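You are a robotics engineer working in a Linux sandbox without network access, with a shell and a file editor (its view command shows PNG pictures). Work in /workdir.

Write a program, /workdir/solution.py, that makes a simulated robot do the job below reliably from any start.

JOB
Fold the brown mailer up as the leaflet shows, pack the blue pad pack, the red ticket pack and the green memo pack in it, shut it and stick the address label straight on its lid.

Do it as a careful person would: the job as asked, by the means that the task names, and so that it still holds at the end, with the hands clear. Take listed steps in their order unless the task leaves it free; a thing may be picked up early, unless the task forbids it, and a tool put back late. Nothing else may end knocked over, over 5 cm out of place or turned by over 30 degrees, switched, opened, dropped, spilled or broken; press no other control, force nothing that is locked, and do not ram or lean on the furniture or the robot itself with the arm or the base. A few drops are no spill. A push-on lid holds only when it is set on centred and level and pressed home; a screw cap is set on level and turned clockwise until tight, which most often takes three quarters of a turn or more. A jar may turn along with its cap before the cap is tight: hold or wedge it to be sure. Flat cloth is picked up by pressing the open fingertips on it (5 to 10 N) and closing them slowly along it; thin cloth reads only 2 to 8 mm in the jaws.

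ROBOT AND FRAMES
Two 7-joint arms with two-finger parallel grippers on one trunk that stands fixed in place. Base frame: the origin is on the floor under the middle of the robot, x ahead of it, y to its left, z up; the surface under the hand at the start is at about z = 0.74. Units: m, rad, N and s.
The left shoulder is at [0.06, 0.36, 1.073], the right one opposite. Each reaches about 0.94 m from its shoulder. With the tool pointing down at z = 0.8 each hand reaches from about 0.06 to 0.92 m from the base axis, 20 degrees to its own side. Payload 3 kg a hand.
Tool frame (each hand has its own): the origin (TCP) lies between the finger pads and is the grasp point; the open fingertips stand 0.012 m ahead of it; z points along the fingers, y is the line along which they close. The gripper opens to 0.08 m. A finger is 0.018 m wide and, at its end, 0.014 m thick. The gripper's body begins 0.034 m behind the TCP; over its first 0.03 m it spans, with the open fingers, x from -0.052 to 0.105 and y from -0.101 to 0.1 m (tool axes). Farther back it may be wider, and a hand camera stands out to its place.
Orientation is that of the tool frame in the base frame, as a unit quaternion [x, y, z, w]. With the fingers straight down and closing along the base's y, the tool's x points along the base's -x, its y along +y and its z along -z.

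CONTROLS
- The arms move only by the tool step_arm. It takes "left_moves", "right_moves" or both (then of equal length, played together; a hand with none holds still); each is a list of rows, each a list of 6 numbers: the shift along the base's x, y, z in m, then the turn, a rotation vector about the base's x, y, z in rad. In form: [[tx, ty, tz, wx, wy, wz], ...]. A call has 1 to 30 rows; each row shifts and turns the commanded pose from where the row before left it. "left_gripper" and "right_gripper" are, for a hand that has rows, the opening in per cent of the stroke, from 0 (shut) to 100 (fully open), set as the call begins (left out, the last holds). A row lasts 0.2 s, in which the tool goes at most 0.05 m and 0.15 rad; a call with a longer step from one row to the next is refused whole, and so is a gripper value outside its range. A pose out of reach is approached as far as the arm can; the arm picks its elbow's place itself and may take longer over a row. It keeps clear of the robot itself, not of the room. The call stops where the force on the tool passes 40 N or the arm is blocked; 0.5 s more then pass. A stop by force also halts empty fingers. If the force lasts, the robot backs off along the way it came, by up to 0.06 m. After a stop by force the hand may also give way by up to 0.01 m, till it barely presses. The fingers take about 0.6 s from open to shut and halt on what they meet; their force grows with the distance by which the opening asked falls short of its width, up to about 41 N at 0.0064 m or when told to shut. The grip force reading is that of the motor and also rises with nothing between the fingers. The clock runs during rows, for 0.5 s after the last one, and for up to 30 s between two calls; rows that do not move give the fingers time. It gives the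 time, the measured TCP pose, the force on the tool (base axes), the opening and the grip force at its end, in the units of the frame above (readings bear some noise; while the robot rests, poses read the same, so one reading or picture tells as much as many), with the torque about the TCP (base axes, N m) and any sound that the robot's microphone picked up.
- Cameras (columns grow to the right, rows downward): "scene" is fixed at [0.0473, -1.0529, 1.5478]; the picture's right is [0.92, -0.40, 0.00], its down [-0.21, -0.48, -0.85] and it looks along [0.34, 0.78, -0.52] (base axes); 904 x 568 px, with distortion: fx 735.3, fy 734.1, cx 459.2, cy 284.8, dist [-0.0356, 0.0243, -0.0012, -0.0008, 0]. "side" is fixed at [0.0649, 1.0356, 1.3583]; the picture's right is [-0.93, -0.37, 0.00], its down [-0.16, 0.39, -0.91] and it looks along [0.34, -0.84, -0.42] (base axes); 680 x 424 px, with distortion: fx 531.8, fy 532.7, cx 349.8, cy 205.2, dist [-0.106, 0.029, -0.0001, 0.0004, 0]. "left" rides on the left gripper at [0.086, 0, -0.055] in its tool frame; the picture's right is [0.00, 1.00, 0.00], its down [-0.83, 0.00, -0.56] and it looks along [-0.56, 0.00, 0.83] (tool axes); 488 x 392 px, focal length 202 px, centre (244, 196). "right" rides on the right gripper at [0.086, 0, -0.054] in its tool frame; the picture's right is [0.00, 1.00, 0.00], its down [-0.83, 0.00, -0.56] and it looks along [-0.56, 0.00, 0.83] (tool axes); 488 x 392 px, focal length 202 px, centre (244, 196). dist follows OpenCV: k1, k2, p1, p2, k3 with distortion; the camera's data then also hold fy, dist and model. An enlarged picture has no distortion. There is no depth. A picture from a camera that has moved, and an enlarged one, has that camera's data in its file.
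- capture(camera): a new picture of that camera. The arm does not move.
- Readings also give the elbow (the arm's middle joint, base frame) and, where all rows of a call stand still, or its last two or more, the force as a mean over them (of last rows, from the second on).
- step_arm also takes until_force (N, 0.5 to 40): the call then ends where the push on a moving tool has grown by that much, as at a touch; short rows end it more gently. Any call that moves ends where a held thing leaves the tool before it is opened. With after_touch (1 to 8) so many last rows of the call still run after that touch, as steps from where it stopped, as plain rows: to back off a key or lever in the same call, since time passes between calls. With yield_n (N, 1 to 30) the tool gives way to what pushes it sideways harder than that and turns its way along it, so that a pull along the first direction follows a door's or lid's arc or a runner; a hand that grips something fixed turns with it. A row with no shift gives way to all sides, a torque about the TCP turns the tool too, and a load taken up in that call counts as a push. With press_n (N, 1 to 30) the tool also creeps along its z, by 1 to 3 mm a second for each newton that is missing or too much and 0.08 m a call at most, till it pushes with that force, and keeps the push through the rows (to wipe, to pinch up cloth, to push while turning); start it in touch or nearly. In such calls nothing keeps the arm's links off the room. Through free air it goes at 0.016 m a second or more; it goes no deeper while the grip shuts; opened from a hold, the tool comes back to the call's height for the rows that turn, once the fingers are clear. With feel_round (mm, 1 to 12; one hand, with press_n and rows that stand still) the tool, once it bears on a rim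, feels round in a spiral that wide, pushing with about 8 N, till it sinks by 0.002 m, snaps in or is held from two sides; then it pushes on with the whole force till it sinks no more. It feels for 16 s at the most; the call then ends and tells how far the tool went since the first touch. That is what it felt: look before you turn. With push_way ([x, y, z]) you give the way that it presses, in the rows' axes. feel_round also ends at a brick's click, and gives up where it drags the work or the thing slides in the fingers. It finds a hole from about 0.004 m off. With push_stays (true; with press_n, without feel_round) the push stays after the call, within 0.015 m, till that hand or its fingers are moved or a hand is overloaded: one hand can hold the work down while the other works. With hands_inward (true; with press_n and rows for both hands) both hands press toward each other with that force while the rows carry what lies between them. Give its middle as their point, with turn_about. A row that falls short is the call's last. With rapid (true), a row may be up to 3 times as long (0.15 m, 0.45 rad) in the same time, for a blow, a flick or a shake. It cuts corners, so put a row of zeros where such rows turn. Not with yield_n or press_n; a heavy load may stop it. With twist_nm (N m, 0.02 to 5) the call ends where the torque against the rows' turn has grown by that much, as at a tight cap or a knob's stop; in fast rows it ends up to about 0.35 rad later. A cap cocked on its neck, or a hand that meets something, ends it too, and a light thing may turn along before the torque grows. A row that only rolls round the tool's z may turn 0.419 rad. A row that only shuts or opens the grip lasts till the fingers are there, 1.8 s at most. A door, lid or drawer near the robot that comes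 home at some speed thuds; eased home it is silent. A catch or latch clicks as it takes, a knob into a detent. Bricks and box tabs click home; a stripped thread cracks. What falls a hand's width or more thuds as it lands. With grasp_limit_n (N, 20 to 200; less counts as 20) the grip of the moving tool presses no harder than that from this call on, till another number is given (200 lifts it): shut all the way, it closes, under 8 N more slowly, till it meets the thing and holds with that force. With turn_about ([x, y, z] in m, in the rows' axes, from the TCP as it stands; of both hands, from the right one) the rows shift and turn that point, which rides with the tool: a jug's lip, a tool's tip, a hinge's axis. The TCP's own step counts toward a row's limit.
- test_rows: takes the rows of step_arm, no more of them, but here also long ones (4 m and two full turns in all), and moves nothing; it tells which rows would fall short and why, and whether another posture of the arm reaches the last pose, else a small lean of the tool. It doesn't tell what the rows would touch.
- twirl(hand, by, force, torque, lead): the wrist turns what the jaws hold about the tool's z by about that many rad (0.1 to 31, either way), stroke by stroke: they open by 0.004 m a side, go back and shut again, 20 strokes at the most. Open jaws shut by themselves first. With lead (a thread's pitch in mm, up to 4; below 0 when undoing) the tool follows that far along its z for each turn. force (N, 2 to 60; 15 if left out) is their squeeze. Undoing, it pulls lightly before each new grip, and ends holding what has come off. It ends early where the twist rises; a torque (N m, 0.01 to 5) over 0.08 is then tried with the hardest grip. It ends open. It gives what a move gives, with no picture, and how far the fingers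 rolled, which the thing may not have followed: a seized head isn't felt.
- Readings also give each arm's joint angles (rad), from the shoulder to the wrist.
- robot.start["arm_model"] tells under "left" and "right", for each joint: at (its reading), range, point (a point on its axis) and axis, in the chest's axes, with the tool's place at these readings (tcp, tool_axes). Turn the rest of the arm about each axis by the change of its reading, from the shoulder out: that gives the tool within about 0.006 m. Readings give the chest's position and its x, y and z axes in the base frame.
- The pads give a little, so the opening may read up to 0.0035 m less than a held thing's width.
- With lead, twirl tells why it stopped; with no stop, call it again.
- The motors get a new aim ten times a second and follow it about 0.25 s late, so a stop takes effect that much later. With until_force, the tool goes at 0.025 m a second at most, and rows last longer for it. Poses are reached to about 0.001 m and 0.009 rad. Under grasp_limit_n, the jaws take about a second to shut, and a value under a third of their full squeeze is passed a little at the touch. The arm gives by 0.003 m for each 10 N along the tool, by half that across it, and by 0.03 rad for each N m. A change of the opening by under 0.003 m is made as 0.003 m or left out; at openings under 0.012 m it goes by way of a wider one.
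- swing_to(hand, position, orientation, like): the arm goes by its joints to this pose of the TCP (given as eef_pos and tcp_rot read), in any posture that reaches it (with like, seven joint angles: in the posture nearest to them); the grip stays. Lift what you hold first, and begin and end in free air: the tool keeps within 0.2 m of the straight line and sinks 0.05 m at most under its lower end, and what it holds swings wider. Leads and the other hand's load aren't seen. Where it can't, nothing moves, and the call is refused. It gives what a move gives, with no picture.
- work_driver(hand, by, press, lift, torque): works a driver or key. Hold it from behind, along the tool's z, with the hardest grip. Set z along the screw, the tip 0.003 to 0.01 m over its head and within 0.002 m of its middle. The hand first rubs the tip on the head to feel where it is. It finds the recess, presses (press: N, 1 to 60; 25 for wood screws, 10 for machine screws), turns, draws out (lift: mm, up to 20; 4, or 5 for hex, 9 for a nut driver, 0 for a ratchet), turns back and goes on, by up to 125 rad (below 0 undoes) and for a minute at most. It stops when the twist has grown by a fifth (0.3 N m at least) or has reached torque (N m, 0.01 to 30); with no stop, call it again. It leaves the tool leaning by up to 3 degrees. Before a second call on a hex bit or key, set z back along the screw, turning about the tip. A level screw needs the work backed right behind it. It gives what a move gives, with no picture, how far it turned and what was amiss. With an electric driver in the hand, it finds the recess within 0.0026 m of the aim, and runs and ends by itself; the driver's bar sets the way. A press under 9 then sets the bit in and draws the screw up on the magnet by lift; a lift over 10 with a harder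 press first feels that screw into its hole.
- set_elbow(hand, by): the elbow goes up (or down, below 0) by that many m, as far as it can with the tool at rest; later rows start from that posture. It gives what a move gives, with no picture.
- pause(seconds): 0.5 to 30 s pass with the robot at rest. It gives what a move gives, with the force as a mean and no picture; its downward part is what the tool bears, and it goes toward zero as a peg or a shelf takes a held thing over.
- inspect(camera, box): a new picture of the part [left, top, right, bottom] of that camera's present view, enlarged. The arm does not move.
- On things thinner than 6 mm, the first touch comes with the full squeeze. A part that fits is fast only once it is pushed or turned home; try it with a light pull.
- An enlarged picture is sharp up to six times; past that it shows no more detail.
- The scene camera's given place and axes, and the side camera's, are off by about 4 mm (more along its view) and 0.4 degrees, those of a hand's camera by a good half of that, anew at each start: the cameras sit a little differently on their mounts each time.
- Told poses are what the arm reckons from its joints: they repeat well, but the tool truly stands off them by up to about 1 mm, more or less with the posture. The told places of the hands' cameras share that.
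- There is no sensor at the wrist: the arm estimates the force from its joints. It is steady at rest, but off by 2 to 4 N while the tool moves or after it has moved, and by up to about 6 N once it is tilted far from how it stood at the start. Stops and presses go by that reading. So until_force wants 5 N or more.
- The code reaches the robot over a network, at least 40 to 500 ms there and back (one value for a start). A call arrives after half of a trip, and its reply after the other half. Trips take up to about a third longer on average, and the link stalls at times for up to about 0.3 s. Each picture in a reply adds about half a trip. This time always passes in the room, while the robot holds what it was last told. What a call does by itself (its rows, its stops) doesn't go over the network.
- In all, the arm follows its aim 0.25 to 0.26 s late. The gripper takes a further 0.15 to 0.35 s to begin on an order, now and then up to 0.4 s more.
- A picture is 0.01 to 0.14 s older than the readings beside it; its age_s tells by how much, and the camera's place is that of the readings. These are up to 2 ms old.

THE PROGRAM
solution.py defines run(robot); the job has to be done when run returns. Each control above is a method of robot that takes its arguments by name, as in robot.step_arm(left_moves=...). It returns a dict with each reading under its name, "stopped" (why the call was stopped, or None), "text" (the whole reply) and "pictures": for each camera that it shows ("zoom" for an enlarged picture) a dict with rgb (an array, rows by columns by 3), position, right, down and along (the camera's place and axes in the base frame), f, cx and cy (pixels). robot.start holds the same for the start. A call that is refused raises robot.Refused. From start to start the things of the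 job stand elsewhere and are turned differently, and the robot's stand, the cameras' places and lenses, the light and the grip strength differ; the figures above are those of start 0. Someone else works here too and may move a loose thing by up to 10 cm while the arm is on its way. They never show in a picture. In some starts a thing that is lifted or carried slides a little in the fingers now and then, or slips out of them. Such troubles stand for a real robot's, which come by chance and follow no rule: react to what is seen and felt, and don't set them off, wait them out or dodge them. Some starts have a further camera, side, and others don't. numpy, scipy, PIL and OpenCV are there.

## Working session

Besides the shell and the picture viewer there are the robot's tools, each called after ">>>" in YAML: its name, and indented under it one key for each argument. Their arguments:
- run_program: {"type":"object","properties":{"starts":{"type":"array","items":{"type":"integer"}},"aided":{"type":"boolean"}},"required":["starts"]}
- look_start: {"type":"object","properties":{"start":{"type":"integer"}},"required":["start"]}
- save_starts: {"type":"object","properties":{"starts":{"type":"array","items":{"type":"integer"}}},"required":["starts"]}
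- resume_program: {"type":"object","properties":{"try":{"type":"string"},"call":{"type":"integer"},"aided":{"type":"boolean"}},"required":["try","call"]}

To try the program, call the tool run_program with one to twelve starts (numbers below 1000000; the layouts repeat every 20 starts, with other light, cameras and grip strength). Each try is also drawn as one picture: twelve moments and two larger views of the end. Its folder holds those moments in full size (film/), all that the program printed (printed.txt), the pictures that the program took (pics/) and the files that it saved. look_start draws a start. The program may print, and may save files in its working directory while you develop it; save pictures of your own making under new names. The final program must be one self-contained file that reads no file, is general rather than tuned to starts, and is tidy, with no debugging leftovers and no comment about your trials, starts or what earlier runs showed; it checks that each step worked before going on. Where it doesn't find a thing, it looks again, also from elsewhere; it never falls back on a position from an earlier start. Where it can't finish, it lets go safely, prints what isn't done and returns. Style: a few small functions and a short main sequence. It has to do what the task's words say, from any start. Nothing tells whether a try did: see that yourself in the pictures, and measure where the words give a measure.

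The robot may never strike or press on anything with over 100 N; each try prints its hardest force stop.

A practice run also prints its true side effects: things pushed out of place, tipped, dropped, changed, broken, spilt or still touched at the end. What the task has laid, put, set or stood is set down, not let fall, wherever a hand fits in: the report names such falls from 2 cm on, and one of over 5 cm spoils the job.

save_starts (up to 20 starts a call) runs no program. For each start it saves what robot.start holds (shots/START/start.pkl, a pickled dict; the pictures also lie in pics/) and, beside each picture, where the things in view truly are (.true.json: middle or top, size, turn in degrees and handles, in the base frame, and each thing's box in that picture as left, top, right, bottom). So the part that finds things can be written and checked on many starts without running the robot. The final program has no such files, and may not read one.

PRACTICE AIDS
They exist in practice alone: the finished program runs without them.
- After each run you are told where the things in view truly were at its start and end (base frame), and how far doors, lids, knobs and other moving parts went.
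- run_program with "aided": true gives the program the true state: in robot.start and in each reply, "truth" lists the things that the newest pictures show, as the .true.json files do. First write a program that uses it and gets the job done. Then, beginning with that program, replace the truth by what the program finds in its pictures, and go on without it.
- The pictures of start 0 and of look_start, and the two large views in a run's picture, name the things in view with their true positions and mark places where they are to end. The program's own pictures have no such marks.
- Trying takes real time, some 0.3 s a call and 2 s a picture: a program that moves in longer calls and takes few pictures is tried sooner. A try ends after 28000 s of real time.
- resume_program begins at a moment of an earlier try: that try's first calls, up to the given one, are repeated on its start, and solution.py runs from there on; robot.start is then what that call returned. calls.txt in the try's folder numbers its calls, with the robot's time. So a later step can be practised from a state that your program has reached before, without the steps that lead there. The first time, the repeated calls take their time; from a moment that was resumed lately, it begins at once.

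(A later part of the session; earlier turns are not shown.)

```bash
cd /workdir; for s in 0 4 9; do echo "--- $s"; grep -v "locate_all \(white\|red\|blue\|green\) \[" runs/073_start$s/log.txt | awk '/== 4/{p=1} p' | cut -c1-150 | head -$([ $s = 0 ] && echo 36 || echo 15); done; grep -n -B4 -A3 "#40 drag" runs/073_start4/log.txt | cut -c1-130
```

```text
--- 0
== 4 close the left side #174 397s cpu 34
 #176 397s locate_all brown [455.3  37.9   7.6] q0.82 s0.79 err[-0.7 -0.1  0.6] lbe=0/-10 rbe=0/-10
  place [486. -56. -15.]
 #180 406s hold_front brown [455.5  38.4   7.6] q0.78 s0.43 err[-0.5  0.4  0.6] lbe=0/-10 rbe=0/-10
 #187 417s action brown [484.7 -56.2 -14.6] q0.90 s0.86 err[-1.3  0.8  0.4] rbe=0/-10
 #198 449s crease brown [485.  -57.5 -14.7] q0.98 s0.91 err[-1.  -0.5  0.3] lbe=89 rbe=0/-8
 #205 471s crease brown [484.5 -56.9 -14.5] q0.97 s0.93 err[-1.5  0.1  0.5] lfe=85/90 rbe=0/-8
   #228 lock_side stopped in row 5 (left hand): the held thing left the tool; the commanded pose is now the  []
   #232 lock_side  ['heard: click']
== 5 close the right side #239 561s cpu 40
 #241 561s locate_all brown [483.9 -57.8 -14.5] q0.96 s0.93 err[-1.1 -0.8  0.5] ltop=84/90 rbe=0/-8
  place [522.  76. -15.]
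 #245 571s hold_front brown [483.3 -58.  -14.6] q0.96 s0.70 err[-1.7 -1.   0.4] ltop=84/90 linner=96/89 rbe=0/-8
 #252 585s action brown [520.9  76.5 -14.3] q0.97 s0.62 err[-2.1 -1.5  0.7] ltop=84/90 linner=96/89
 #264 621s crease brown [521.   77.2 -14.3] q1.00 s0.61 err[-2.  -0.8  0.7] ltop=84/90 linner=96/89 rbe=98/97
 #272 647s crease brown [521.1  76.8 -14.2] q1.00 s0.62 err[-1.9 -1.2  0.8] ltop=84/90 linner=96/89 rfe=89/91
   #293 lock_side stopped in row 5 (right hand): the held thing left the tool; the commanded pose is now the []
close the right side: the right side wall did not lock
 #306 720s locate_all brown [525.9  76.1 -13.7] q0.95 s0.64 err[-1.1  0.1  0.3] ltop=84/90 rbe=98/90 router=0/90 rtop=0/76 rinner=0/103
  place [522.  76. -15.]
 #309 727s hold_front brown [524.7  76.2 -13.2] q0.96 s0.30 err[-2.3  0.2  0.8] ltop=84/90 linner=96/89 rbe=98/90 router=0/90 rtop=0/76 rinner=0/103
 #316 739s action brown [520.1  77.6 -14.6] q1.00 s0.50 err[-2.9  0.6  0.4] ltop=84/90 linner=96/89
   #338 lock_side  ['heard: click']
== 6 fold the right wing #345 806s cpu 49
 #347 806s locate_all brown [524.3  76.3 -13.9] q1.00 s0.80 err[-1.7  0.3  1.1] ltop=84/90
  place [522.   -8.    7.5]
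 #351 818s hold_side brown [524.6  76.3 -13.9] q0.96 s0.71 err[-1.4  0.3  1.1] ltop=84/90 linner=96/89
   #352 hold_side stopped in row 5 (left hand): the force on the tool passed its limit at 50 N (the readings []
fold the right wing: left hand: stopped in row 5 (left hand): the force on the tool passed its limit at 50 N (the readings are from after the stop); t
 #357 828s locate_all brown [525.5  76.7 -14.1] q1.00 s0.79 err[-1.5  0.7  0.9] ltop=84/90 linner=96/89
  place [522. -44.  15.]
 #361 836s hold_side brown [525.8  76.  -14.1] q0.97 s0.68 err[-1.2  0.   0.9] ltop=84/90 linner=96/89
   #362 hold_side stopped in row 6 (left hand): the force on the tool passed its limit at 62 N (the readings []
fold the right wing: left hand: stopped in row 6 (left hand): the force on the tool passed its limit at 62 N (the readings are from after the stop); t
 #367 847s locate_all brown [528.4  75.7 -14.3] q1.00 s0.79 err[-1.6  0.7  0.7] ltop=84/90 linner=96/89
  place [534.   -8.    7.5]
--- 4
== 4 close the left side #132 317s cpu 29
 #134 317s locate_all brown [433.   -1.3   7.3] q0.92 s0.84 err[-0.   1.7 -0.7] lbe=0/-10 rbe=0/-10
  place [486. -44.   0.]
 #138 327s hold_front brown [431.8  -1.2   7. ] q0.81 s0.88 err[-1.2  1.8 -1. ] lbe=0/-10 rbe=0/-10
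 #145 337s action brown [483.5 -45.5  -0.2] q0.90 s0.71 err[-2.5  1.5 -0.2] rbe=0/-10
 #156 371s crease brown [484.5 -46.8  -0.3] q0.77 s0.61 err[-1.5  0.2 -0.3] lbe=94 rbe=0/-8
 #163 394s crease brown [484.5 -46.1  -0.4] q0.98 s0.80 err[-1.5  0.9 -0.4] lfe=87/91 rbe=0/-8
   #186 lock_side stopped in row 5 (left hand): the held thing left the tool; the commanded pose is now the  []
close the left side: the left side wall did not lock
 #201 485s locate_all brown [485.  -45.3  -0.2] q0.68 s0.62 err[-2.   2.7 -0.2] tuck=0/7 louter=0/52 ltop=0/49 linner=0/65 rbe=0/-8
 #201 485s locate_all blue NOT FOUND [633.  335.2  31.3] q0.96 s0.25 err[-1.  -0.8  0.3]
 #201 485s locate_all green NOT FOUND [442.5 349.4  54.5] q0.53 s-0.21 err[-0.5 -0.6 -0.5]
 #207 503s locate_all blue NOT FOUND [633.  335.2  31.3] q0.95 s0.25 err[-1.  -0.8  0.3]
close the left side: cannot find the blue pad pack
 #209 503s locate_all brown [486.4 -45.8  -0.5] q0.78 s0.62 err[-0.6  2.2 -0.5] tuck=0/7 louter=0/52 ltop=0/49 linner=0/65 rbe=0/-8
--- 9
== 4 close the left side #148 346s cpu 28
 #150 346s locate_all brown [443.  108.2  -6.8] q0.88 s0.80 err[-1.   0.2  0.2] lbe=0/-11 rbe=0/-11
  place [522. -20.   0.]
 #154 355s hold_front brown [442.8 108.9  -6.9] q0.85 s0.79 err[-1.2  0.9  0.1] lbe=0/-11 rbe=0/-11
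 #161 368s action brown [521.4 -20.2   0.4] q0.89 s0.71 err[-1.6  0.8  0.4] rbe=0/-11
 #172 401s crease brown [521.9 -20.8   0.4] q0.85 s0.48 err[-1.1  0.2  0.4] back=84/72 lbe=107 rbe=0/-8
close the left side: the fold "left back ear" stands at 107 degrees
 #177 410s locate_all brown [521.3 -20.2   0.2] q0.87 s0.88 err[-1.7  0.8  0.2] lbe=105/88 rbe=0/-8
  place [522. -20.   0.]
 #181 422s hold_front brown [521.4 -19.5   0.3] q0.91 s0.80 err[-1.6  1.5  0.3] rbe=0/-8
 #188 433s action brown [520.7 -19.7   0.9] q0.98 s0.75 err[-1.3  0.3  0.9] rbe=0/-8
 #195 456s crease brown [520.6 -20.    0.7] q0.98 s0.75 err[-1.4  1.   0.7] lfe=85/90 rbe=0/-8
   #217 lock_side stopped in row 4 (left hand): the held thing left the tool; the commanded pose is now the  []
   #222 lock_side stopped in row 21 (left hand): the force on the tool passed its limit at 40 N (the reading ['heard: click']
close the left side: left hand: stopped in row 21 (left hand): the force on the tool passed its limit at 40 N (the readings are from after the stop); 
21- #27 67s drag brown [523.7   2.2  13.1] q0.91 s0.75 err[-2.3  0.2  0.1] 
22- #34 83s drag brown [443.8  14.4  12.9] q1.00 s0.98 err[-0.2  1.4 -0.1] 
23-  place [429.8  24.4  12.9]
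24- #37 88s drag brown [442.8  13.2  13.1] q0.91 s0.82 err[-1.2  0.2  0.1] 
25:   #40 drag stopped in row 3 (left hand): the force on the tool passed its limit at 40 N (the readings []
26-raise the front wall: left hand: stopped in row 3 (left hand): the force on the tool passed its limit at 40 N (the readings are
27- #45 102s locate_all brown [442.6  15.   12.9] q1.00 s0.98 err[-0.4  1.  -0.1] 
28- #45 102s locate_all white [ 628.9 -225.2    8.1] q0.96 s1.00 err[-3.1  0.8  0.1] slope0 pitch0 z76
```

```bash
cd /workdir && wc -l src/*.py dev/*.py && cat src/a.py
```

```text
   433 src/a.py
   262 src/b.py
   641 src/c.py
   299 src/d.py
    36 dev/arms.py
    88 dev/batch.py
     9 dev/build.py
    30 dev/chart.py
    25 dev/chart2.py
    11 dev/dry.py
    55 dev/dry2.py
    45 dev/dryall.py
    20 dev/dryone.py
    11 dev/e.py
     8 dev/e1.py
     6 dev/e2.py
    18 dev/e3.py
    13 dev/e4.py
     5 dev/e5.py
     6 dev/e6.py
    32 dev/e_roll1.py
    27 dev/e_roll2.py
    76 dev/kin.py
    18 dev/layouts.py
   170 dev/lib.py
    29 dev/meet.py
    20 dev/meet2.py
     5 dev/mos.py
    12 dev/over.py
    16 dev/relook.py
    38 dev/replay.py
    21 dev/scan.py
   173 dev/sim.py
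   291 dev/steps.py
     3 dev/sub.py
    93 dev/tail.py
    22 dev/tools.py
    33 dev/vt.py
  3100 total
"""Fold a mailer up, pack it, shut it and label it.

Lengths are in mm and angles in degrees, and heights count from the table top.
Poses are 4x4 matrices. Each thing has its own axes U, V and H (up); the
mailer's U points from its front wall to its lid, and its V to the left.
"""
from copy import copy

import cv2
import numpy as np
from scipy.spatial.distance import cdist
from scipy.spatial.transform import Rotation

U, V, H = np.eye(3)
TABLE = 740 * H


class Trouble(Exception):
    """A step did not go as it should."""


# ---------------------------------------------------------------- geometry

def unit(vector):
    return vector / np.linalg.norm(vector)


def arc(first, second, angle):
    """The direction that lies at `angle` from `first` toward `second`."""
    return first * np.cos(np.radians(angle)) + second * np.sin(np.radians(angle))


def rigid(origin=(0, 0, 0), turn=(0, 0, 0)):
    pose = np.eye(4)
    pose[:3, :3] = cv2.Rodrigues(np.radians(turn, dtype=float))[0]
    pose[:3, 3] = origin
    return pose


def about(point, turn):
    """The rotation by the vector `turn` about `point`."""
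    return rigid(point, turn) @ rigid(np.negative(point))


def placed(pose, points):
    return points @ pose[:3, :3].T + pose[:3, 3]


def turned(vector, turn):
    return placed(rigid(turn=turn), vector)


def lean(toward, angle):
    """The direction of fingers that point down while the hand leans `toward` by `angle`."""
    return -arc(H, toward, angle)


def tool(point, z, x, at=(0, 0, 12)):
    """The tool pose with axes z and x that has the tool's point `at` on `point`."""
    x = unit(x - z * (x @ z))
    pose = rigid(point)
    pose[:3, :3] = np.c_[x, np.cross(z, x), z]
    return pose @ rigid(np.negative(at))


def twist(start, end):
    """The shift and the turn that lead from one pose to another."""
    turn = Rotation.from_matrix(end[:3, :3] @ start[:3, :3].T).as_rotvec(degrees=True)
    return end[:3, 3] - start[:3, 3], turn


def moved(pose, shift=(0, 0, 0), turn=(0, 0, 0)):
    return rigid(shift) @ about(pose[:3, 3], turn) @ pose


def steps_between(start, end, step, turn_step):
    shift, turn = twist(start, end)
    count = int(max(np.linalg.norm(shift) / step, np.linalg.norm(turn) / turn_step)) + 1
    return count, shift / count, turn / count


def traced(path):
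    """Closely spaced poses along a path."""
    poses = []
    for start, end in zip(path, path[1:]):
        count, shift, turn = steps_between(start, end, 15, 3)
        poses += [moved(start, k * shift, k * turn) for k in range(1, count + 1)]
    return poses


def oblong(u0, u1, v0, v1):
    return [(u0, v0), (u1, v0), (u1, v1), (u0, v1)]


def prism(outline, bottom, top):
    return np.array([(u, v, h) for h in (bottom, top) for u, v in outline], float)


# ------------------------------------------------------------------ things

CARD = 3.0
MID = CARD / 2
BASE_U, BASE_V = 51.6, 83.2
WALL, WALL_TOP, LID = 71.0, 6.7, 99.9
EAR_V, WING_V = 80.0, 72.0
RIM = 74.0
PACK_HEIGHT, PACK_GRIP, PACK_END = 16.0, 8.0, 25.0
LOWEST_TIP = 38.0
LABEL_HEIGHT = 75.5
FRONT_CREASE = -BASE_U * U + MID * H
BACK_CREASE = BASE_U * U + MID * H
LABEL_CORNER = -23 * U - 17 * V
HOVER = 6.7 * V + 48 * H
FEEDER = prism(oblong(-30, 113, -59, 59), -LABEL_HEIGHT, 0)


def mailer_panels():
    """name: (parent, point on the crease, axis of the crease, corners) of the flat blank."""
    tuck_half = [(222.4, 67.5), (266.5, 67.5), (276.5, 64.8), (283.8, 57.5), (286.5, 47.5)]
    ear = [(55.2, 80), (55.2, 127), (104.3, 127), (119, 101), (119.6, 80)]
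    wing = [(125, 72), (127, 88), (134, 105), (149, 123), (169, 133.5), (194, 133.5), (215, 72)]
    panels = {
        'base': (None, U, U, oblong(-BASE_U, BASE_U, -BASE_V, BASE_V)),
        'front': ('base', -BASE_U * U, V, oblong(-122.4, -BASE_U, -80, 80)),
        'back': ('base', BASE_U * U, -V, oblong(BASE_U, 122.5, -80, 80)),
        'lid': ('back', 122.5 * U, -V, oblong(122.5, 222.4, -72, 72)),
        'tuck': ('lid', 222.4 * U, -V, tuck_half + [(u, -v) for u, v in tuck_half]),
    }
    for side, sign in (('left', 1), ('right', -1)):
        for name, parent, crease, outline in (
                ('front ear', 'front', EAR_V, [(-u, v) for u, v in ear]),
                ('back ear', 'back', EAR_V, ear),
                ('wing', 'lid', WING_V, wing),
                ('outer', 'base', BASE_V, oblong(-53, 53, BASE_V, 154.3)),
                ('top', f'{side} outer', 154.3, oblong(-49, 49, 154.3, 161)),
                ('inner', f'{side} top', 161, [(-49, 161), (49, 161), (45, 230), (-45, 230)])):
            panels[f'{side} {name}'] = (parent, sign * crease * V, sign * U,
                                        [(u, sign * v) for u, v in outline])
    return {name: (parent, crease + MID * H, axis, prism(outline, 0, CARD))
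            for name, (parent, crease, axis, outline) in panels.items()}


LABEL_PANELS = {'slope': (None, LABEL_CORNER, -U, prism(oblong(-30, 30, -40, 40), 0, 0.2))}


class Thing:
    """A thing of one colour, made of convex panels that may hinge on each other.

    `state` holds its place, its pitch about the back crease and each panel's fold;
    `slack` tells how far these may drift between two looks.
    """

    def __init__(self, name, colour, panels):
        self.name, self.colour, self.panels = name, colour, panels
        self.state = dict.fromkeys(['x', 'y', 'z', 'yaw', 'pitch', *panels], 0.0)
        self.slack = {'x': 10, 'y': 10, 'yaw': 5}
        self.fresh = []

    @property
    def frame(self):
        state = self.state
        return (rigid((state['x'], state['y'], state['z']), state['yaw'] * H)
                @ about(BASE_U * U, state['pitch'] * V))

    @property
    def place(self):
        return np.array([self.state[key] for key in ('x', 'y', 'yaw')])

    def put(self, frame):
        """Take the thing to lie flat in this frame."""
        self.state.update(zip('xyz', frame[:3, 3]), yaw=np.degrees(np.arctan2(frame[1, 0], frame[0, 0])))

    def expect(self, fold, angle):
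        """Note a fold that is being made, for the next look to measure."""
        self.state[fold], self.slack[fold] = angle, 3
        self.fresh = [*self.fresh, fold]

    def fix(self, fold, angle):
        self.state[fold] = angle
        self.slack.pop(fold, None)

    def tool(self, *where):
        return self.frame @ tool(*where)

    def solids(self, frame):
        poses, solids = {None: frame}, []
        for name, (parent, crease, axis, corners) in self.panels.items():
            fold = self.state[name]
            poses[name] = poses[parent] @ about(crease, fold * axis) if fold else poses[parent]
            solids.append(placed(poses[name], corners))
        return solids


class Pack(Thing):
    def __init__(self, name, colour, length, width):
        corners = prism(oblong(-length / 2, length / 2, -width / 2, width / 2), 0, PACK_HEIGHT)
        super().__init__(name, colour, {'pack': (None, U, U, corners)})
        self.length, self.width = length, width


# ------------------------------------------------------------------ vision

ZOOM = 2


def log_colours(rgb):
    image = cv2.resize(rgb, None, fx=ZOOM, fy=ZOOM, interpolation=cv2.INTER_CUBIC)
    return np.log(cv2.GaussianBlur(image.astype(np.float32), (0, 0), 1.2) + 4)


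def table_colour(rgb):
    logs = log_colours(rgb)
    red, blue = logs[..., 0] - logs[..., 1], logs[..., 2] - logs[..., 1]
    return np.median(logs[(red < -0.08) & (blue < 0) & (blue > -0.4)], axis=0)


def grown(mask, size):
    return cv2.dilate(mask.astype(np.uint8), np.ones((size, size), np.uint8)) > 0


def shrunk(mask, size):
    return ~grown(~mask, size)


class View:
    """A picture, sorted into colours by how they differ from the table's.

    `mount` is the camera's error on its mount: three shifts and three turns.
    """

    def __init__(self, picture, table, mount):
        self.eye = 1000 * np.array(picture['position']) - TABLE
        self.axes = np.array([picture[axis] for axis in ('right', 'down', 'along')])
        self.focus = ZOOM * picture['f']
        self.centre = ZOOM * np.array([picture['cx'], picture['cy']]) - 0.5
        self.mount = mount
        logs = log_colours(picture['rgb']) - table
        light = logs[..., 1]
        red, blue = logs[..., 0] - light, logs[..., 2] - light
        grey = np.hypot(red - 0.22, blue - 0.18) < 0.15
        like_table = (np.hypot(red, blue) < 0.2) & (blue < 0.12)
        glare = light > max(np.median(np.r_[light[like_table], 0]), 0) + 0.33
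        self.masks = {
            'table': grown(shrunk(like_table & ~glare, 5), 5),
            'brown': np.hypot(red - 0.43, blue + 0.14) < 0.12,
            'blue': blue > 0.33,
            'red': (red > 0.65) & (blue > -0.1),
            'green': (blue < np.where(glare, 0.03, -0.25)) & (red < 0.1),
            'white': shrunk(grown(grey & (light > 0.25), 9), 9),
            'dark': grey & (light < 0.1),
        }

    def seen(self, points):
        """The points in the camera's axes."""
        return ((points - self.eye) @ self.axes.T - self.mount[:3]) @ rigid(turn=self.mount[3:])[:3, :3]

    def project(self, seen):
        return self.centre + self.focus * seen[..., :2] / np.maximum(seen[..., 2:], 5)

    def shows(self, colour, points):
        mask = np.pad(self.masks[colour], 1)
        pixels = np.clip(self.project(self.seen(points)) + 1.5, 0, np.array(mask.shape[::-1]) - 1).astype(int)
        return mask[pixels[..., 1], pixels[..., 0]]

    def outline(self, thing):
        """Pixels, in the thing's neighbourhood, where its colour borders on a background that hides nothing."""
        inside, outside = self.masks[thing.colour], self.masks['table']
        if thing.colour == 'white':
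            outside = grown(outside | self.masks['dark'] | self.masks['brown'], 5) & ~inside
        near = grown(inside, {'white': 1, 'brown': 7}.get(thing.colour, 25))
        pixels = np.argwhere(~outside & grown(outside, 3) & near)[:, ::-1].astype(float)
        pixels = pixels[self.beyond(pixels, thing.solids(thing.frame)) < 150]
        return pixels[::len(pixels) // 700 + 1]

    def beyond(self, pixels, solids):
        """How far each pixel lies outside the solids' silhouette, in pixels or, close up, in 0.6 mm."""
        distances = []
        for solid in map(self.seen, solids):
            corners = self.project(solid)
            hull = cv2.convexHull(corners.astype(np.float32), returnPoints=False)[:, 0]
            corners, play = corners[hull], np.hypot(1, 0.6 * self.focus / np.maximum(solid[hull, 2:], 30))
            normals = (np.roll(corners, -1, axis=0) - corners) @ [[0, -1], [1, 0]]
            normals /= (np.linalg.norm(normals, axis=1, keepdims=True) + 1e-9) * (play + np.roll(play, -1)) / 2
            distances.append((normals @ pixels.T - (normals * corners).sum(1)[:, None]).max(0))
        return np.min(distances, axis=0)


def probes(solids):
    """Points spread through the solids."""
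    points = np.concatenate([solid.mean(0) + share * (solid - solid.mean(0))
                             for solid in solids for share in (0.85, 0.55, 0.2)])
    return points[::2 * (len(points) // 120) + 1]


def search(thing, views, places):
    """Put the thing at the one of the places that best matches the views."""
    marks = [(thing.colour, probes(thing.solids(np.eye(4))))]
    if thing.colour == 'white':
        marks.append(('dark', prism(oblong(45, 100, -45, 45), -15, 0)))
    yaws = np.arange(-90, 90, 7.5)
    scores = np.zeros((len(yaws), len(places)))
    for score, yaw in zip(scores, yaws):
        for colour, points in marks:
            points = places[:, None] + turned(points, yaw * H) + thing.state['z'] * H
            for view in views:
                score += view.shows(colour, points).mean(1) - view.shows('table', points).mean(1)
    turn, place = np.unravel_index(scores.argmax(), scores.shape)
    thing.state.update(x=places[place, 0], y=places[place, 1], yaw=yaws[turn])


def settle(misfit, knobs):
    """Robust least squares over knobs (container, key, expected spread)."""
    start = np.array([values[key] for values, key, _ in knobs], float)
    spreads = np.array([spread for _, _, spread in knobs])

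    def misfit_at(change):
        for (values, key, _), value in zip(knobs, start + change * spreads):
            values[key] = value
        return misfit()

    change, nudges = np.zeros(len(knobs)), np.eye(len(knobs))
    for scale in (16, 16, 8, 8, 4, 4, 3, 2, 2, 2):
        errors = misfit_at(change)
        slopes = np.array([misfit_at(change + 1e-3 * nudge) - errors for nudge in nudges]) / 1e-3
        weighted = slopes * (scale / (scale ** 2 + errors ** 2)) ** 2
        change -= np.linalg.solve(weighted @ slopes.T + nudges, weighted @ errors + change)
    return misfit_at(change)


def fit(thing, views, mounts=()):
    """Fit the thing's silhouette to the views; returns the share of its outline that agrees.

    Fresh folds may lie anywhere; where the views can't tell, they stay as expected.
    """
    outlines = [view.outline(thing) for view in views]
    blur = [0.0]

    def misfit():
        solids = thing.solids(thing.frame)
        return np.concatenate([view.beyond(pixels, solids) - blur[0]
                               for view, pixels in zip(views, outlines)])

    def cost(fold, angle, expected):
        thing.state[fold] = angle
        return np.minimum(np.abs(misfit()) / 10, 1).sum() + abs(angle - expected) / 8

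    for fold in thing.fresh:
        expected = thing.state[fold]
        thing.state[fold] = min(expected + np.arange(-100, 101, 10),
                                key=lambda angle: cost(fold, angle, expected))
    spreads = {**thing.slack, **dict.fromkeys(thing.fresh, 12)}
    knobs = [(thing.state, key, spread) for key, spread in spreads.items()] + [(blur, 0, 0.3)]
    knobs += [(mount, i, 2.5 if i < 3 else 0.3) for mount in mounts for i in range(6)]
    errors = np.abs(settle(misfit, knobs))
    return (errors < 3).sum() / max((errors < 25).sum(), 60)


def showing(thing, views):
    """How much of the thing shows its colour in the best view, less what shows bare table."""
    points = probes(thing.solids(thing.frame))
    return (max(view.shows(thing.colour, points).mean() for view in views)
            - max(view.shows('table', points).mean() for view in views))


# ------------------------------------------------------- room on the table

CELL = 5
GRID = np.moveaxis(np.mgrid[100:1100:CELL, -700:700:CELL, :1][..., 0], 0, -1)
TALL = 140


def cells(points):
    index = np.rint((points[..., :2] - GRID[0, 0, :2]) / CELL).astype(int)
    return np.clip(index[..., 0], 0, GRID.shape[0] - 1), np.clip(index[..., 1], 0, GRID.shape[1] - 1)


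def footprint(solids):
    mask = np.zeros(GRID.shape[:2], np.uint8)
    for solid in solids:
        cv2.fillConvexPoly(mask, cv2.convexHull(np.column_stack(cells(solid)[::-1]).astype(np.int32)), 1)
    return mask > 0


def distances_to(mask):
    """Each cell's distance from the mask, below zero within it."""
    outside, inside = (cv2.distanceTransform(part.astype(np.uint8), cv2.DIST_L2, 5) for part in (~mask, mask))
    return CELL * np.clip(outside - inside, -100, 100)


def bare_table(views):
    seen = np.any([view.shows('table', GRID) for view in views], axis=0)
    count, parts = cv2.connectedComponents(grown(shrunk(seen, 3), 3).astype(np.uint8))
    sizes = np.bincount(parts.ravel(), minlength=2)
    return (parts > 0) & (sizes[parts] > 300)


def thinned(balls):
    """One ball (x, y, z, radius) for each small cube of space."""
    return balls[np.unique(np.rint(balls / 12), axis=0, return_index=True)[1]]


def filled(solids):
    """Balls of no size all through the solids."""
    points = np.concatenate([(solid + share * (solid[:, None] - solid)).reshape(-1, 3)
                             for solid in solids for share in (0, 0.2, 0.4)])
    return thinned(np.c_[points, np.zeros(len(points))])


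def spread_over(places, points):
    """A thing's points for each of the places (x, y, yaw)."""
    spots = (places[:, :1] + 1j * places[:, 1:2]
             + (points[:, 0] + 1j * points[:, 1]) * np.exp(1j * np.radians(places[:, 2:])))
    return np.stack(np.broadcast_arrays(spots.real, spots.imag, points[:, 2]), -1)


def below(balls, top):
    return thinned(balls[balls[:, 2] - balls[:, 3] < top] * (1, 1, 0, 1))


def lack(mask, balls, top, places, wanted):
    """For each place, how much the balls that reach below `top` lack of the wanted distance from the mask."""
    balls = below(balls, top)
    found = distances_to(mask)[cells(spread_over(places, balls))] - balls[:, 3]
    return wanted - found.min(1, initial=wanted)


def covered(balls, top, places):
    """The cells under the balls that reach below `top`, at any of the places."""
    balls, mask = below(balls, top), np.zeros(GRID.shape[:2], np.uint8)
    for points in spread_over(places, balls):
        for row, column, radius in zip(*cells(points), balls[:, 3]):
            cv2.circle(mask, (int(column), int(row)), round(radius / CELL), 1, -1)
    return shrunk(grown(mask, 7), 7)
```

```bash
cd /workdir && cat src/b.py
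```

```text
# -------------------------------------------------------------------- arms

HAND_BALLS = np.array([(0, 0, -250, 46), (0, 0, -185, 47), (0, 0, -135, 42), (92, 0, -64, 20), (-32, 0, -63, 24)]
                      + [(0, y, z, 22) for y in (-84, -30, 30, 84) for z in (-85, -57)]
                      + [(0, y, 0, 13) for y in (-40, 0, 40)], float)
LINK_RADII = np.array([56, 45, 58, 70, 50])
ELBOW = 3
RADII = np.r_[LINK_RADII, HAND_BALLS[:, 3]]
FLANGE, WRIST_OFFSET = 207, 88
MAST = np.array([-230, 0])
PARKED = np.array([0, -0.35, 0, 2.6, 0.25, 0.85, -1.6])


class Arm:
    """An arm's kinematics, worked out for many postures at once."""

    def __init__(self, model, chest, sign):
        self.sign = sign
        self.zero, self.limits = np.array(model['at']), np.array(model['range'])
        self.points = 1000 * (np.array(model['point']) + chest) - TABLE
        self.tcp = 1000 * (np.array(model['tcp']) + chest) - TABLE
        self.axes = np.array([unit(np.array(axis)) for axis in model['axis']])
        self.tool_axes = np.array(model['tool_axes']).T
        self.cross = np.array([np.cross(np.eye(3), axis) for axis in self.axes])

    def forward(self, joints):
        angles = (joints - self.zero)[..., None, None]
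        turns = np.eye(3) + np.sin(angles) * self.cross + (1 - np.cos(angles)) * (self.cross @ self.cross)
        turn, shift = np.tile(np.eye(3), (len(joints), 1, 1)), 0
        points, axes = np.empty((2, len(joints), 7, 3))
        for i in range(7):
            points[:, i], axes[:, i] = turn @ self.points[i] + shift, turn @ self.axes[i]
            turn = turn @ turns[:, i]
            shift = points[:, i] - turn @ self.points[i]
        return turn @ self.tcp + shift, turn @ self.tool_axes, points, axes

    def toward(self, joints, pose, shoulders=None):
        """A least-motion step toward the pose, as the arm takes it; also gives the Jacobians."""
        tcp, turn, points, axes = self.forward(joints)
        error = np.c_[pose[..., :3, 3] - tcp,
                      200 * Rotation.from_matrix(pose[..., :3, :3] @ turn.swapaxes(1, 2)).as_rotvec()]
        columns = np.concatenate([np.cross(axes, tcp[:, None] - points), 200 * axes], 2)
        jacobian = columns.swapaxes(1, 2)
        inverse = columns @ np.linalg.inv(jacobian @ columns + 10 * np.eye(6))
        change = (inverse @ error[..., None])[..., 0]
        if shoulders is not None:
            change += (np.eye(7) - inverse @ jacobian)[..., 0] * (shoulders - joints[:, 0])[:, None]
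        return joints + change * np.minimum(1, 0.3 / (np.abs(change).max(1, keepdims=True) + 1e-9)), jacobian

    def postures(self, pose):
        """Postures that reach a parking pose, from one end of the shoulder's swing to the other."""
        x, y = (pose[:3, 3] - self.points[0])[:2]
        shoulders = self.axes[0, 2] * np.arctan2(y, x) + np.arange(-1.3, 1.31, 0.1)
        joints = np.tile(PARKED, (len(shoulders), 1))
        for k in range(43):
            joints = self.toward(joints, pose, shoulders if k < 40 else None)[0]
        return joints

    def follow(self, joints, pose):
        """The next postures on the way and their balls, with their margins.

        The margins are those to the joints' limits, to a singularity and to the robot's mast.
        """
        joints, jacobian = self.toward(joints, pose)
        balls = self.balls(joints)
        to_limits = np.minimum(joints - self.limits[:, 0], self.limits[:, 1] - joints)
        to_singularity = np.linalg.svd(jacobian, compute_uv=False)[:, -1]
        to_mast = np.linalg.norm(balls[:, ELBOW, :2] - MAST, axis=1) - 190
        return joints, balls, np.c_[to_limits / 0.3, to_singularity / 50, to_mast / 60]

    def balls(self, joints):
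        """The middles of the balls that fill the forearm and the hand."""
        tcp, turn, points, axes = self.forward(joints)
        wrist, elbow, bulge = points[:, 4], points[:, 3], -self.sign * axes[:, 5]
        links = [wrist + 75 * bulge, 0.7 * wrist + 0.3 * elbow + 60 * bulge,
                 0.44 * wrist + 0.56 * elbow, elbow, wrist]
        return np.concatenate([np.stack(links, 1), tcp[:, None] + HAND_BALLS[:, :3] @ turn.swapaxes(1, 2)], 1)

    def stretch(self, poses, places, least=240):
        """For each of a thing's places, how far the poses in its axes take the wrist out of easy reach."""
        flanges = poses[:, :3, 3] - FLANGE * poses[:, :3, 2]
        few = np.unique(np.rint(flanges / 20), axis=0, return_index=True)[1]
        flanges, tcps = (spread_over(places, points[few]) for points in (flanges, poses[:, :3, 3]))
        arms = flanges - self.points[0]
        along = (arms * (tcps - flanges)).sum(2) / FLANGE
        reach = np.hypot(along, np.sqrt(np.abs((arms ** 2).sum(2) - along ** 2)) - WRIST_OFFSET)
        return np.maximum(reach.max(1) - 675, 0) + np.maximum(least - reach.min(1), 0)


def room_between(first, second):
    """The margin between two arms' balls, for each pair of their postures; the hands may come close."""
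    links = len(LINK_RADII)
    gaps = cdist(first.reshape(-1, 3), second.reshape(-1, 3)).reshape(len(first), len(RADII), len(second), -1)
    gaps -= RADII[:, None, None] + RADII
    return (np.minimum(gaps[:, :links].min((1, 3)), gaps[..., :links].min((1, 3))) - 10) / 50


def strain(margins):
    return np.clip(1 - margins, 0, 3) ** 2


def upright(pose, share=1.0):
    """The pose turned by a share of the way to pointing straight down."""
    axis = np.cross(pose[:3, 2], -H)
    angle = np.degrees(np.arccos(np.clip(-pose[2, 2], -1, 1)))
    return moved(pose, turn=np.clip(share, 0, 1) * angle * axis / (np.linalg.norm(axis) + 1e-9))


class Hand:
    """One hand. `aim` is its commanded pose; during a rehearsal its moves only go into the script."""

    def __init__(self, bench, name, sign):
        self.bench, self.name, self.sign, self.out = bench, name, sign, sign * V
        start = bench.robot.start
        self.arm = Arm(start['arm_model'][name], np.array(start['chest position']), sign)
        self.mount, self.table_colour = np.zeros(6), None
        self.parked = False
        self.aim = self.measured()

    @property
    def other(self):
        return self.bench.right if self is self.bench.left else self.bench.left

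    def reading(self, what):
        return np.array(self.bench.readings[f'{self.name}_{what}'])

    def measured(self):
        turn = Rotation.from_quat(self.reading('tcp_rot')).as_rotvec(degrees=True)
        return rigid(1000 * self.reading('eef_pos') - TABLE, turn)

    def holds(self, least, most):
        return self.bench.rehearsing or least < 1000 * self.reading('gripper_width') < most

    def view(self):
        picture = self.bench.robot.capture(camera=self.name)['pictures'][self.name]
        if self.table_colour is None:
            self.table_colour = table_colour(picture['rgb'])
        return View(picture, self.table_colour, self.mount)

    def sees(self, thing):
        return self.bench.rehearsing or showing(thing, [self.view()]) > 0.4

    def rows(self, poses, step, turn_step):
        """Rows that lead through the poses, each with the index of the pose it heads for."""
        rows = []
        for i, (start, end) in enumerate(zip([self.aim, *poses], poses)):
            count, shift, turn = steps_between(start, end, step, turn_step)
            rows += [(i, [*shift / 1000, *np.radians(turn)])] * count
        return rows

    def go(self, *poses, grip=None, step=30, turn=7, wait=1, **options):
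        """Move through the poses, `step` and `turn` to a row; True if it ended at a touch."""
        poses, self.parked = poses or (self.aim,), False
        if self.bench.rehearsing:
            self.bench.script += [(self, pose, False) for pose in traced([self.aim, *poses])]
            self.aim = poses[-1]
            return True
        self.bench.last_moved = self
        rows = self.rows(poses, step, turn) + [(len(poses) - 1, [0] * 6)] * wait
        opening = {} if grip is None else {f'{self.name}_gripper': min(grip / 0.8, 100)}
        for first in range(0, len(rows), 30):
            batch = rows[first:first + 30]
            reply = self.bench.call('step_arm', **{f'{self.name}_moves': [row for _, row in batch]},
                                    **(opening if first == 0 else {}), **options)
            if reply['stopped'] or 'out of reach' in reply['text']:
                self.aim, why = self.measured(), reply['stopped'] or 'out of reach'
                if 'as much as was asked' in why:
                    return True
                if 'left the tool' not in why:
                    raise Trouble(f'{self.name} hand: {why}')
                nearest = min(range(batch[0][0], batch[-1][0] + 1),
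                              key=lambda i: np.linalg.norm(poses[i][:3, 3] - self.aim[:3, 3]))
                return self.go(*poses[nearest:], step=step, turn=turn, wait=wait, **options)
        self.aim = poses[-1]
        return False

    def reckon(self):
        """Take the measured pose for the commanded one; only right in free air."""
        if not self.bench.rehearsing:
            self.aim = self.measured()

    def grip(self, opening, **options):
        self.go(grip=opening, wait=5, **options)

    def rise(self, height, step=10):
        self.go(rigid(height * H) @ self.aim, step=step)
        self.reckon()

    def touch(self, pose, above=7, force=6):
        """Come down on something that is expected at the pose."""
        self.go(rigid(above * H) @ pose, step=10)
        beyond = 0 if self.bench.rehearsing else 9
        if not self.go(rigid(-beyond * H) @ pose, step=2, wait=0, until_force=force):
            raise Trouble(f'{self.name} hand: nothing under the fingers')

    def press(self, force):
        self.go(wait=8, press_n=force, push_way=[0, 0, -1], push_stays=True)

    def heading(self, pose):
        """How far the tool's x is turned outward from the robot, on the side the wrist can turn."""
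        x = upright(pose)[:3, 0]
        return (np.degrees(np.arctan2(x @ self.out, -x[0])) + 125) % 360 - 125

    def travel(self, pose, grip=None, height=200):
        """Go up, over and down to the pose."""
        height = max(height, pose[2, 3])
        start, end = (upright(moved(p, max(height - p[2, 3], 0) * H), (height - p[2, 3]) / 200)
                      for p in (self.aim, pose))
        way = [start, end, pose]
        if abs(self.heading(start) - self.heading(end)) > 120:
            heading = (self.heading(start) + self.heading(end)) / 2
            way.insert(1, tool((start + end)[:3, 3] / 2, -H, arc(-U, self.out, heading), (0, 0, 0)))
        self.go(*way, grip=grip, step=45, turn=8)
        self.reckon()

    def park(self):
        """Stand off beside the mailer, with the camera on it."""
        point = (470, self.bench.mailer.state['y'] + 290 * self.sign, 260)
        self.travel(tool(point, lean(self.out, 12), self.out), grip=80)
        self.parked = True

    def look_down(self):
        place = self.bench.mailer.state
        self.travel(tool((place['x'] - 50, place['y'] + 190 * self.sign, 270), lean(U, 24), -U), height=290)

    def strains(self, postures, script):
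        """How hard the script is from each posture, if the other hand takes its best ones whenever it is free to."""
        other = self.other
        joints = {self: postures, other: other.reading('joint angles')[None]}
        balls = {hand: hand.arm.balls(joints[hand]) for hand in joints}
        margins = {hand: np.ones((1, 1)) for hand in joints}
        total, room = 0, np.ones((1, 1))

        def least_of_other():
            return (strain(room) + strain(margins[other]).sum(1)).min(1)

        for hand, pose, free in script:
            if free and hand is self:
                break
            if free:
                total += least_of_other()
                joints[other], margins[other], room = other.arm.postures(pose), np.ones((1, 1)), 1
            joints[hand], balls[hand], present = hand.arm.follow(joints[hand], pose)
            margins[hand] = np.minimum(margins[hand], present)
            room = np.minimum(room, room_between(balls[self], balls[other]))
        return total + least_of_other() + strain(margins[self]).sum(1)

    def take_posture(self, scripts):
        """Swing, in place, to the posture that is best for the easiest of the scripts; returns which that is."""
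        postures = np.r_[self.arm.postures(self.aim), [self.reading('joint angles')]]
        strains = np.array([self.strains(postures, script) + 0.1 * rank for rank, script in enumerate(scripts)])
        sure = 0.3 * strains[:, :-3] + 0.4 * strains[:, 1:-2] + 0.3 * strains[:, 2:-1]
        easiest, best = np.unravel_index((sure + 1e-3 * np.abs(postures[1:-2, 0])).argmin(), sure.shape)
        nearest = np.abs(postures[1:-2] - postures[-1]).max(1).argmin()
        if max(strains[easiest, -1], sure[easiest, nearest]) > sure.min() + 0.02:
            self.bench.call('swing_to', hand=self.name, like=list(postures[best + 1]),
                            position=list((self.aim[:3, 3] + TABLE) / 1000),
                            orientation=list(Rotation.from_matrix(self.aim[:3, :3]).as_quat()))
            self.reckon()
        return easiest
```

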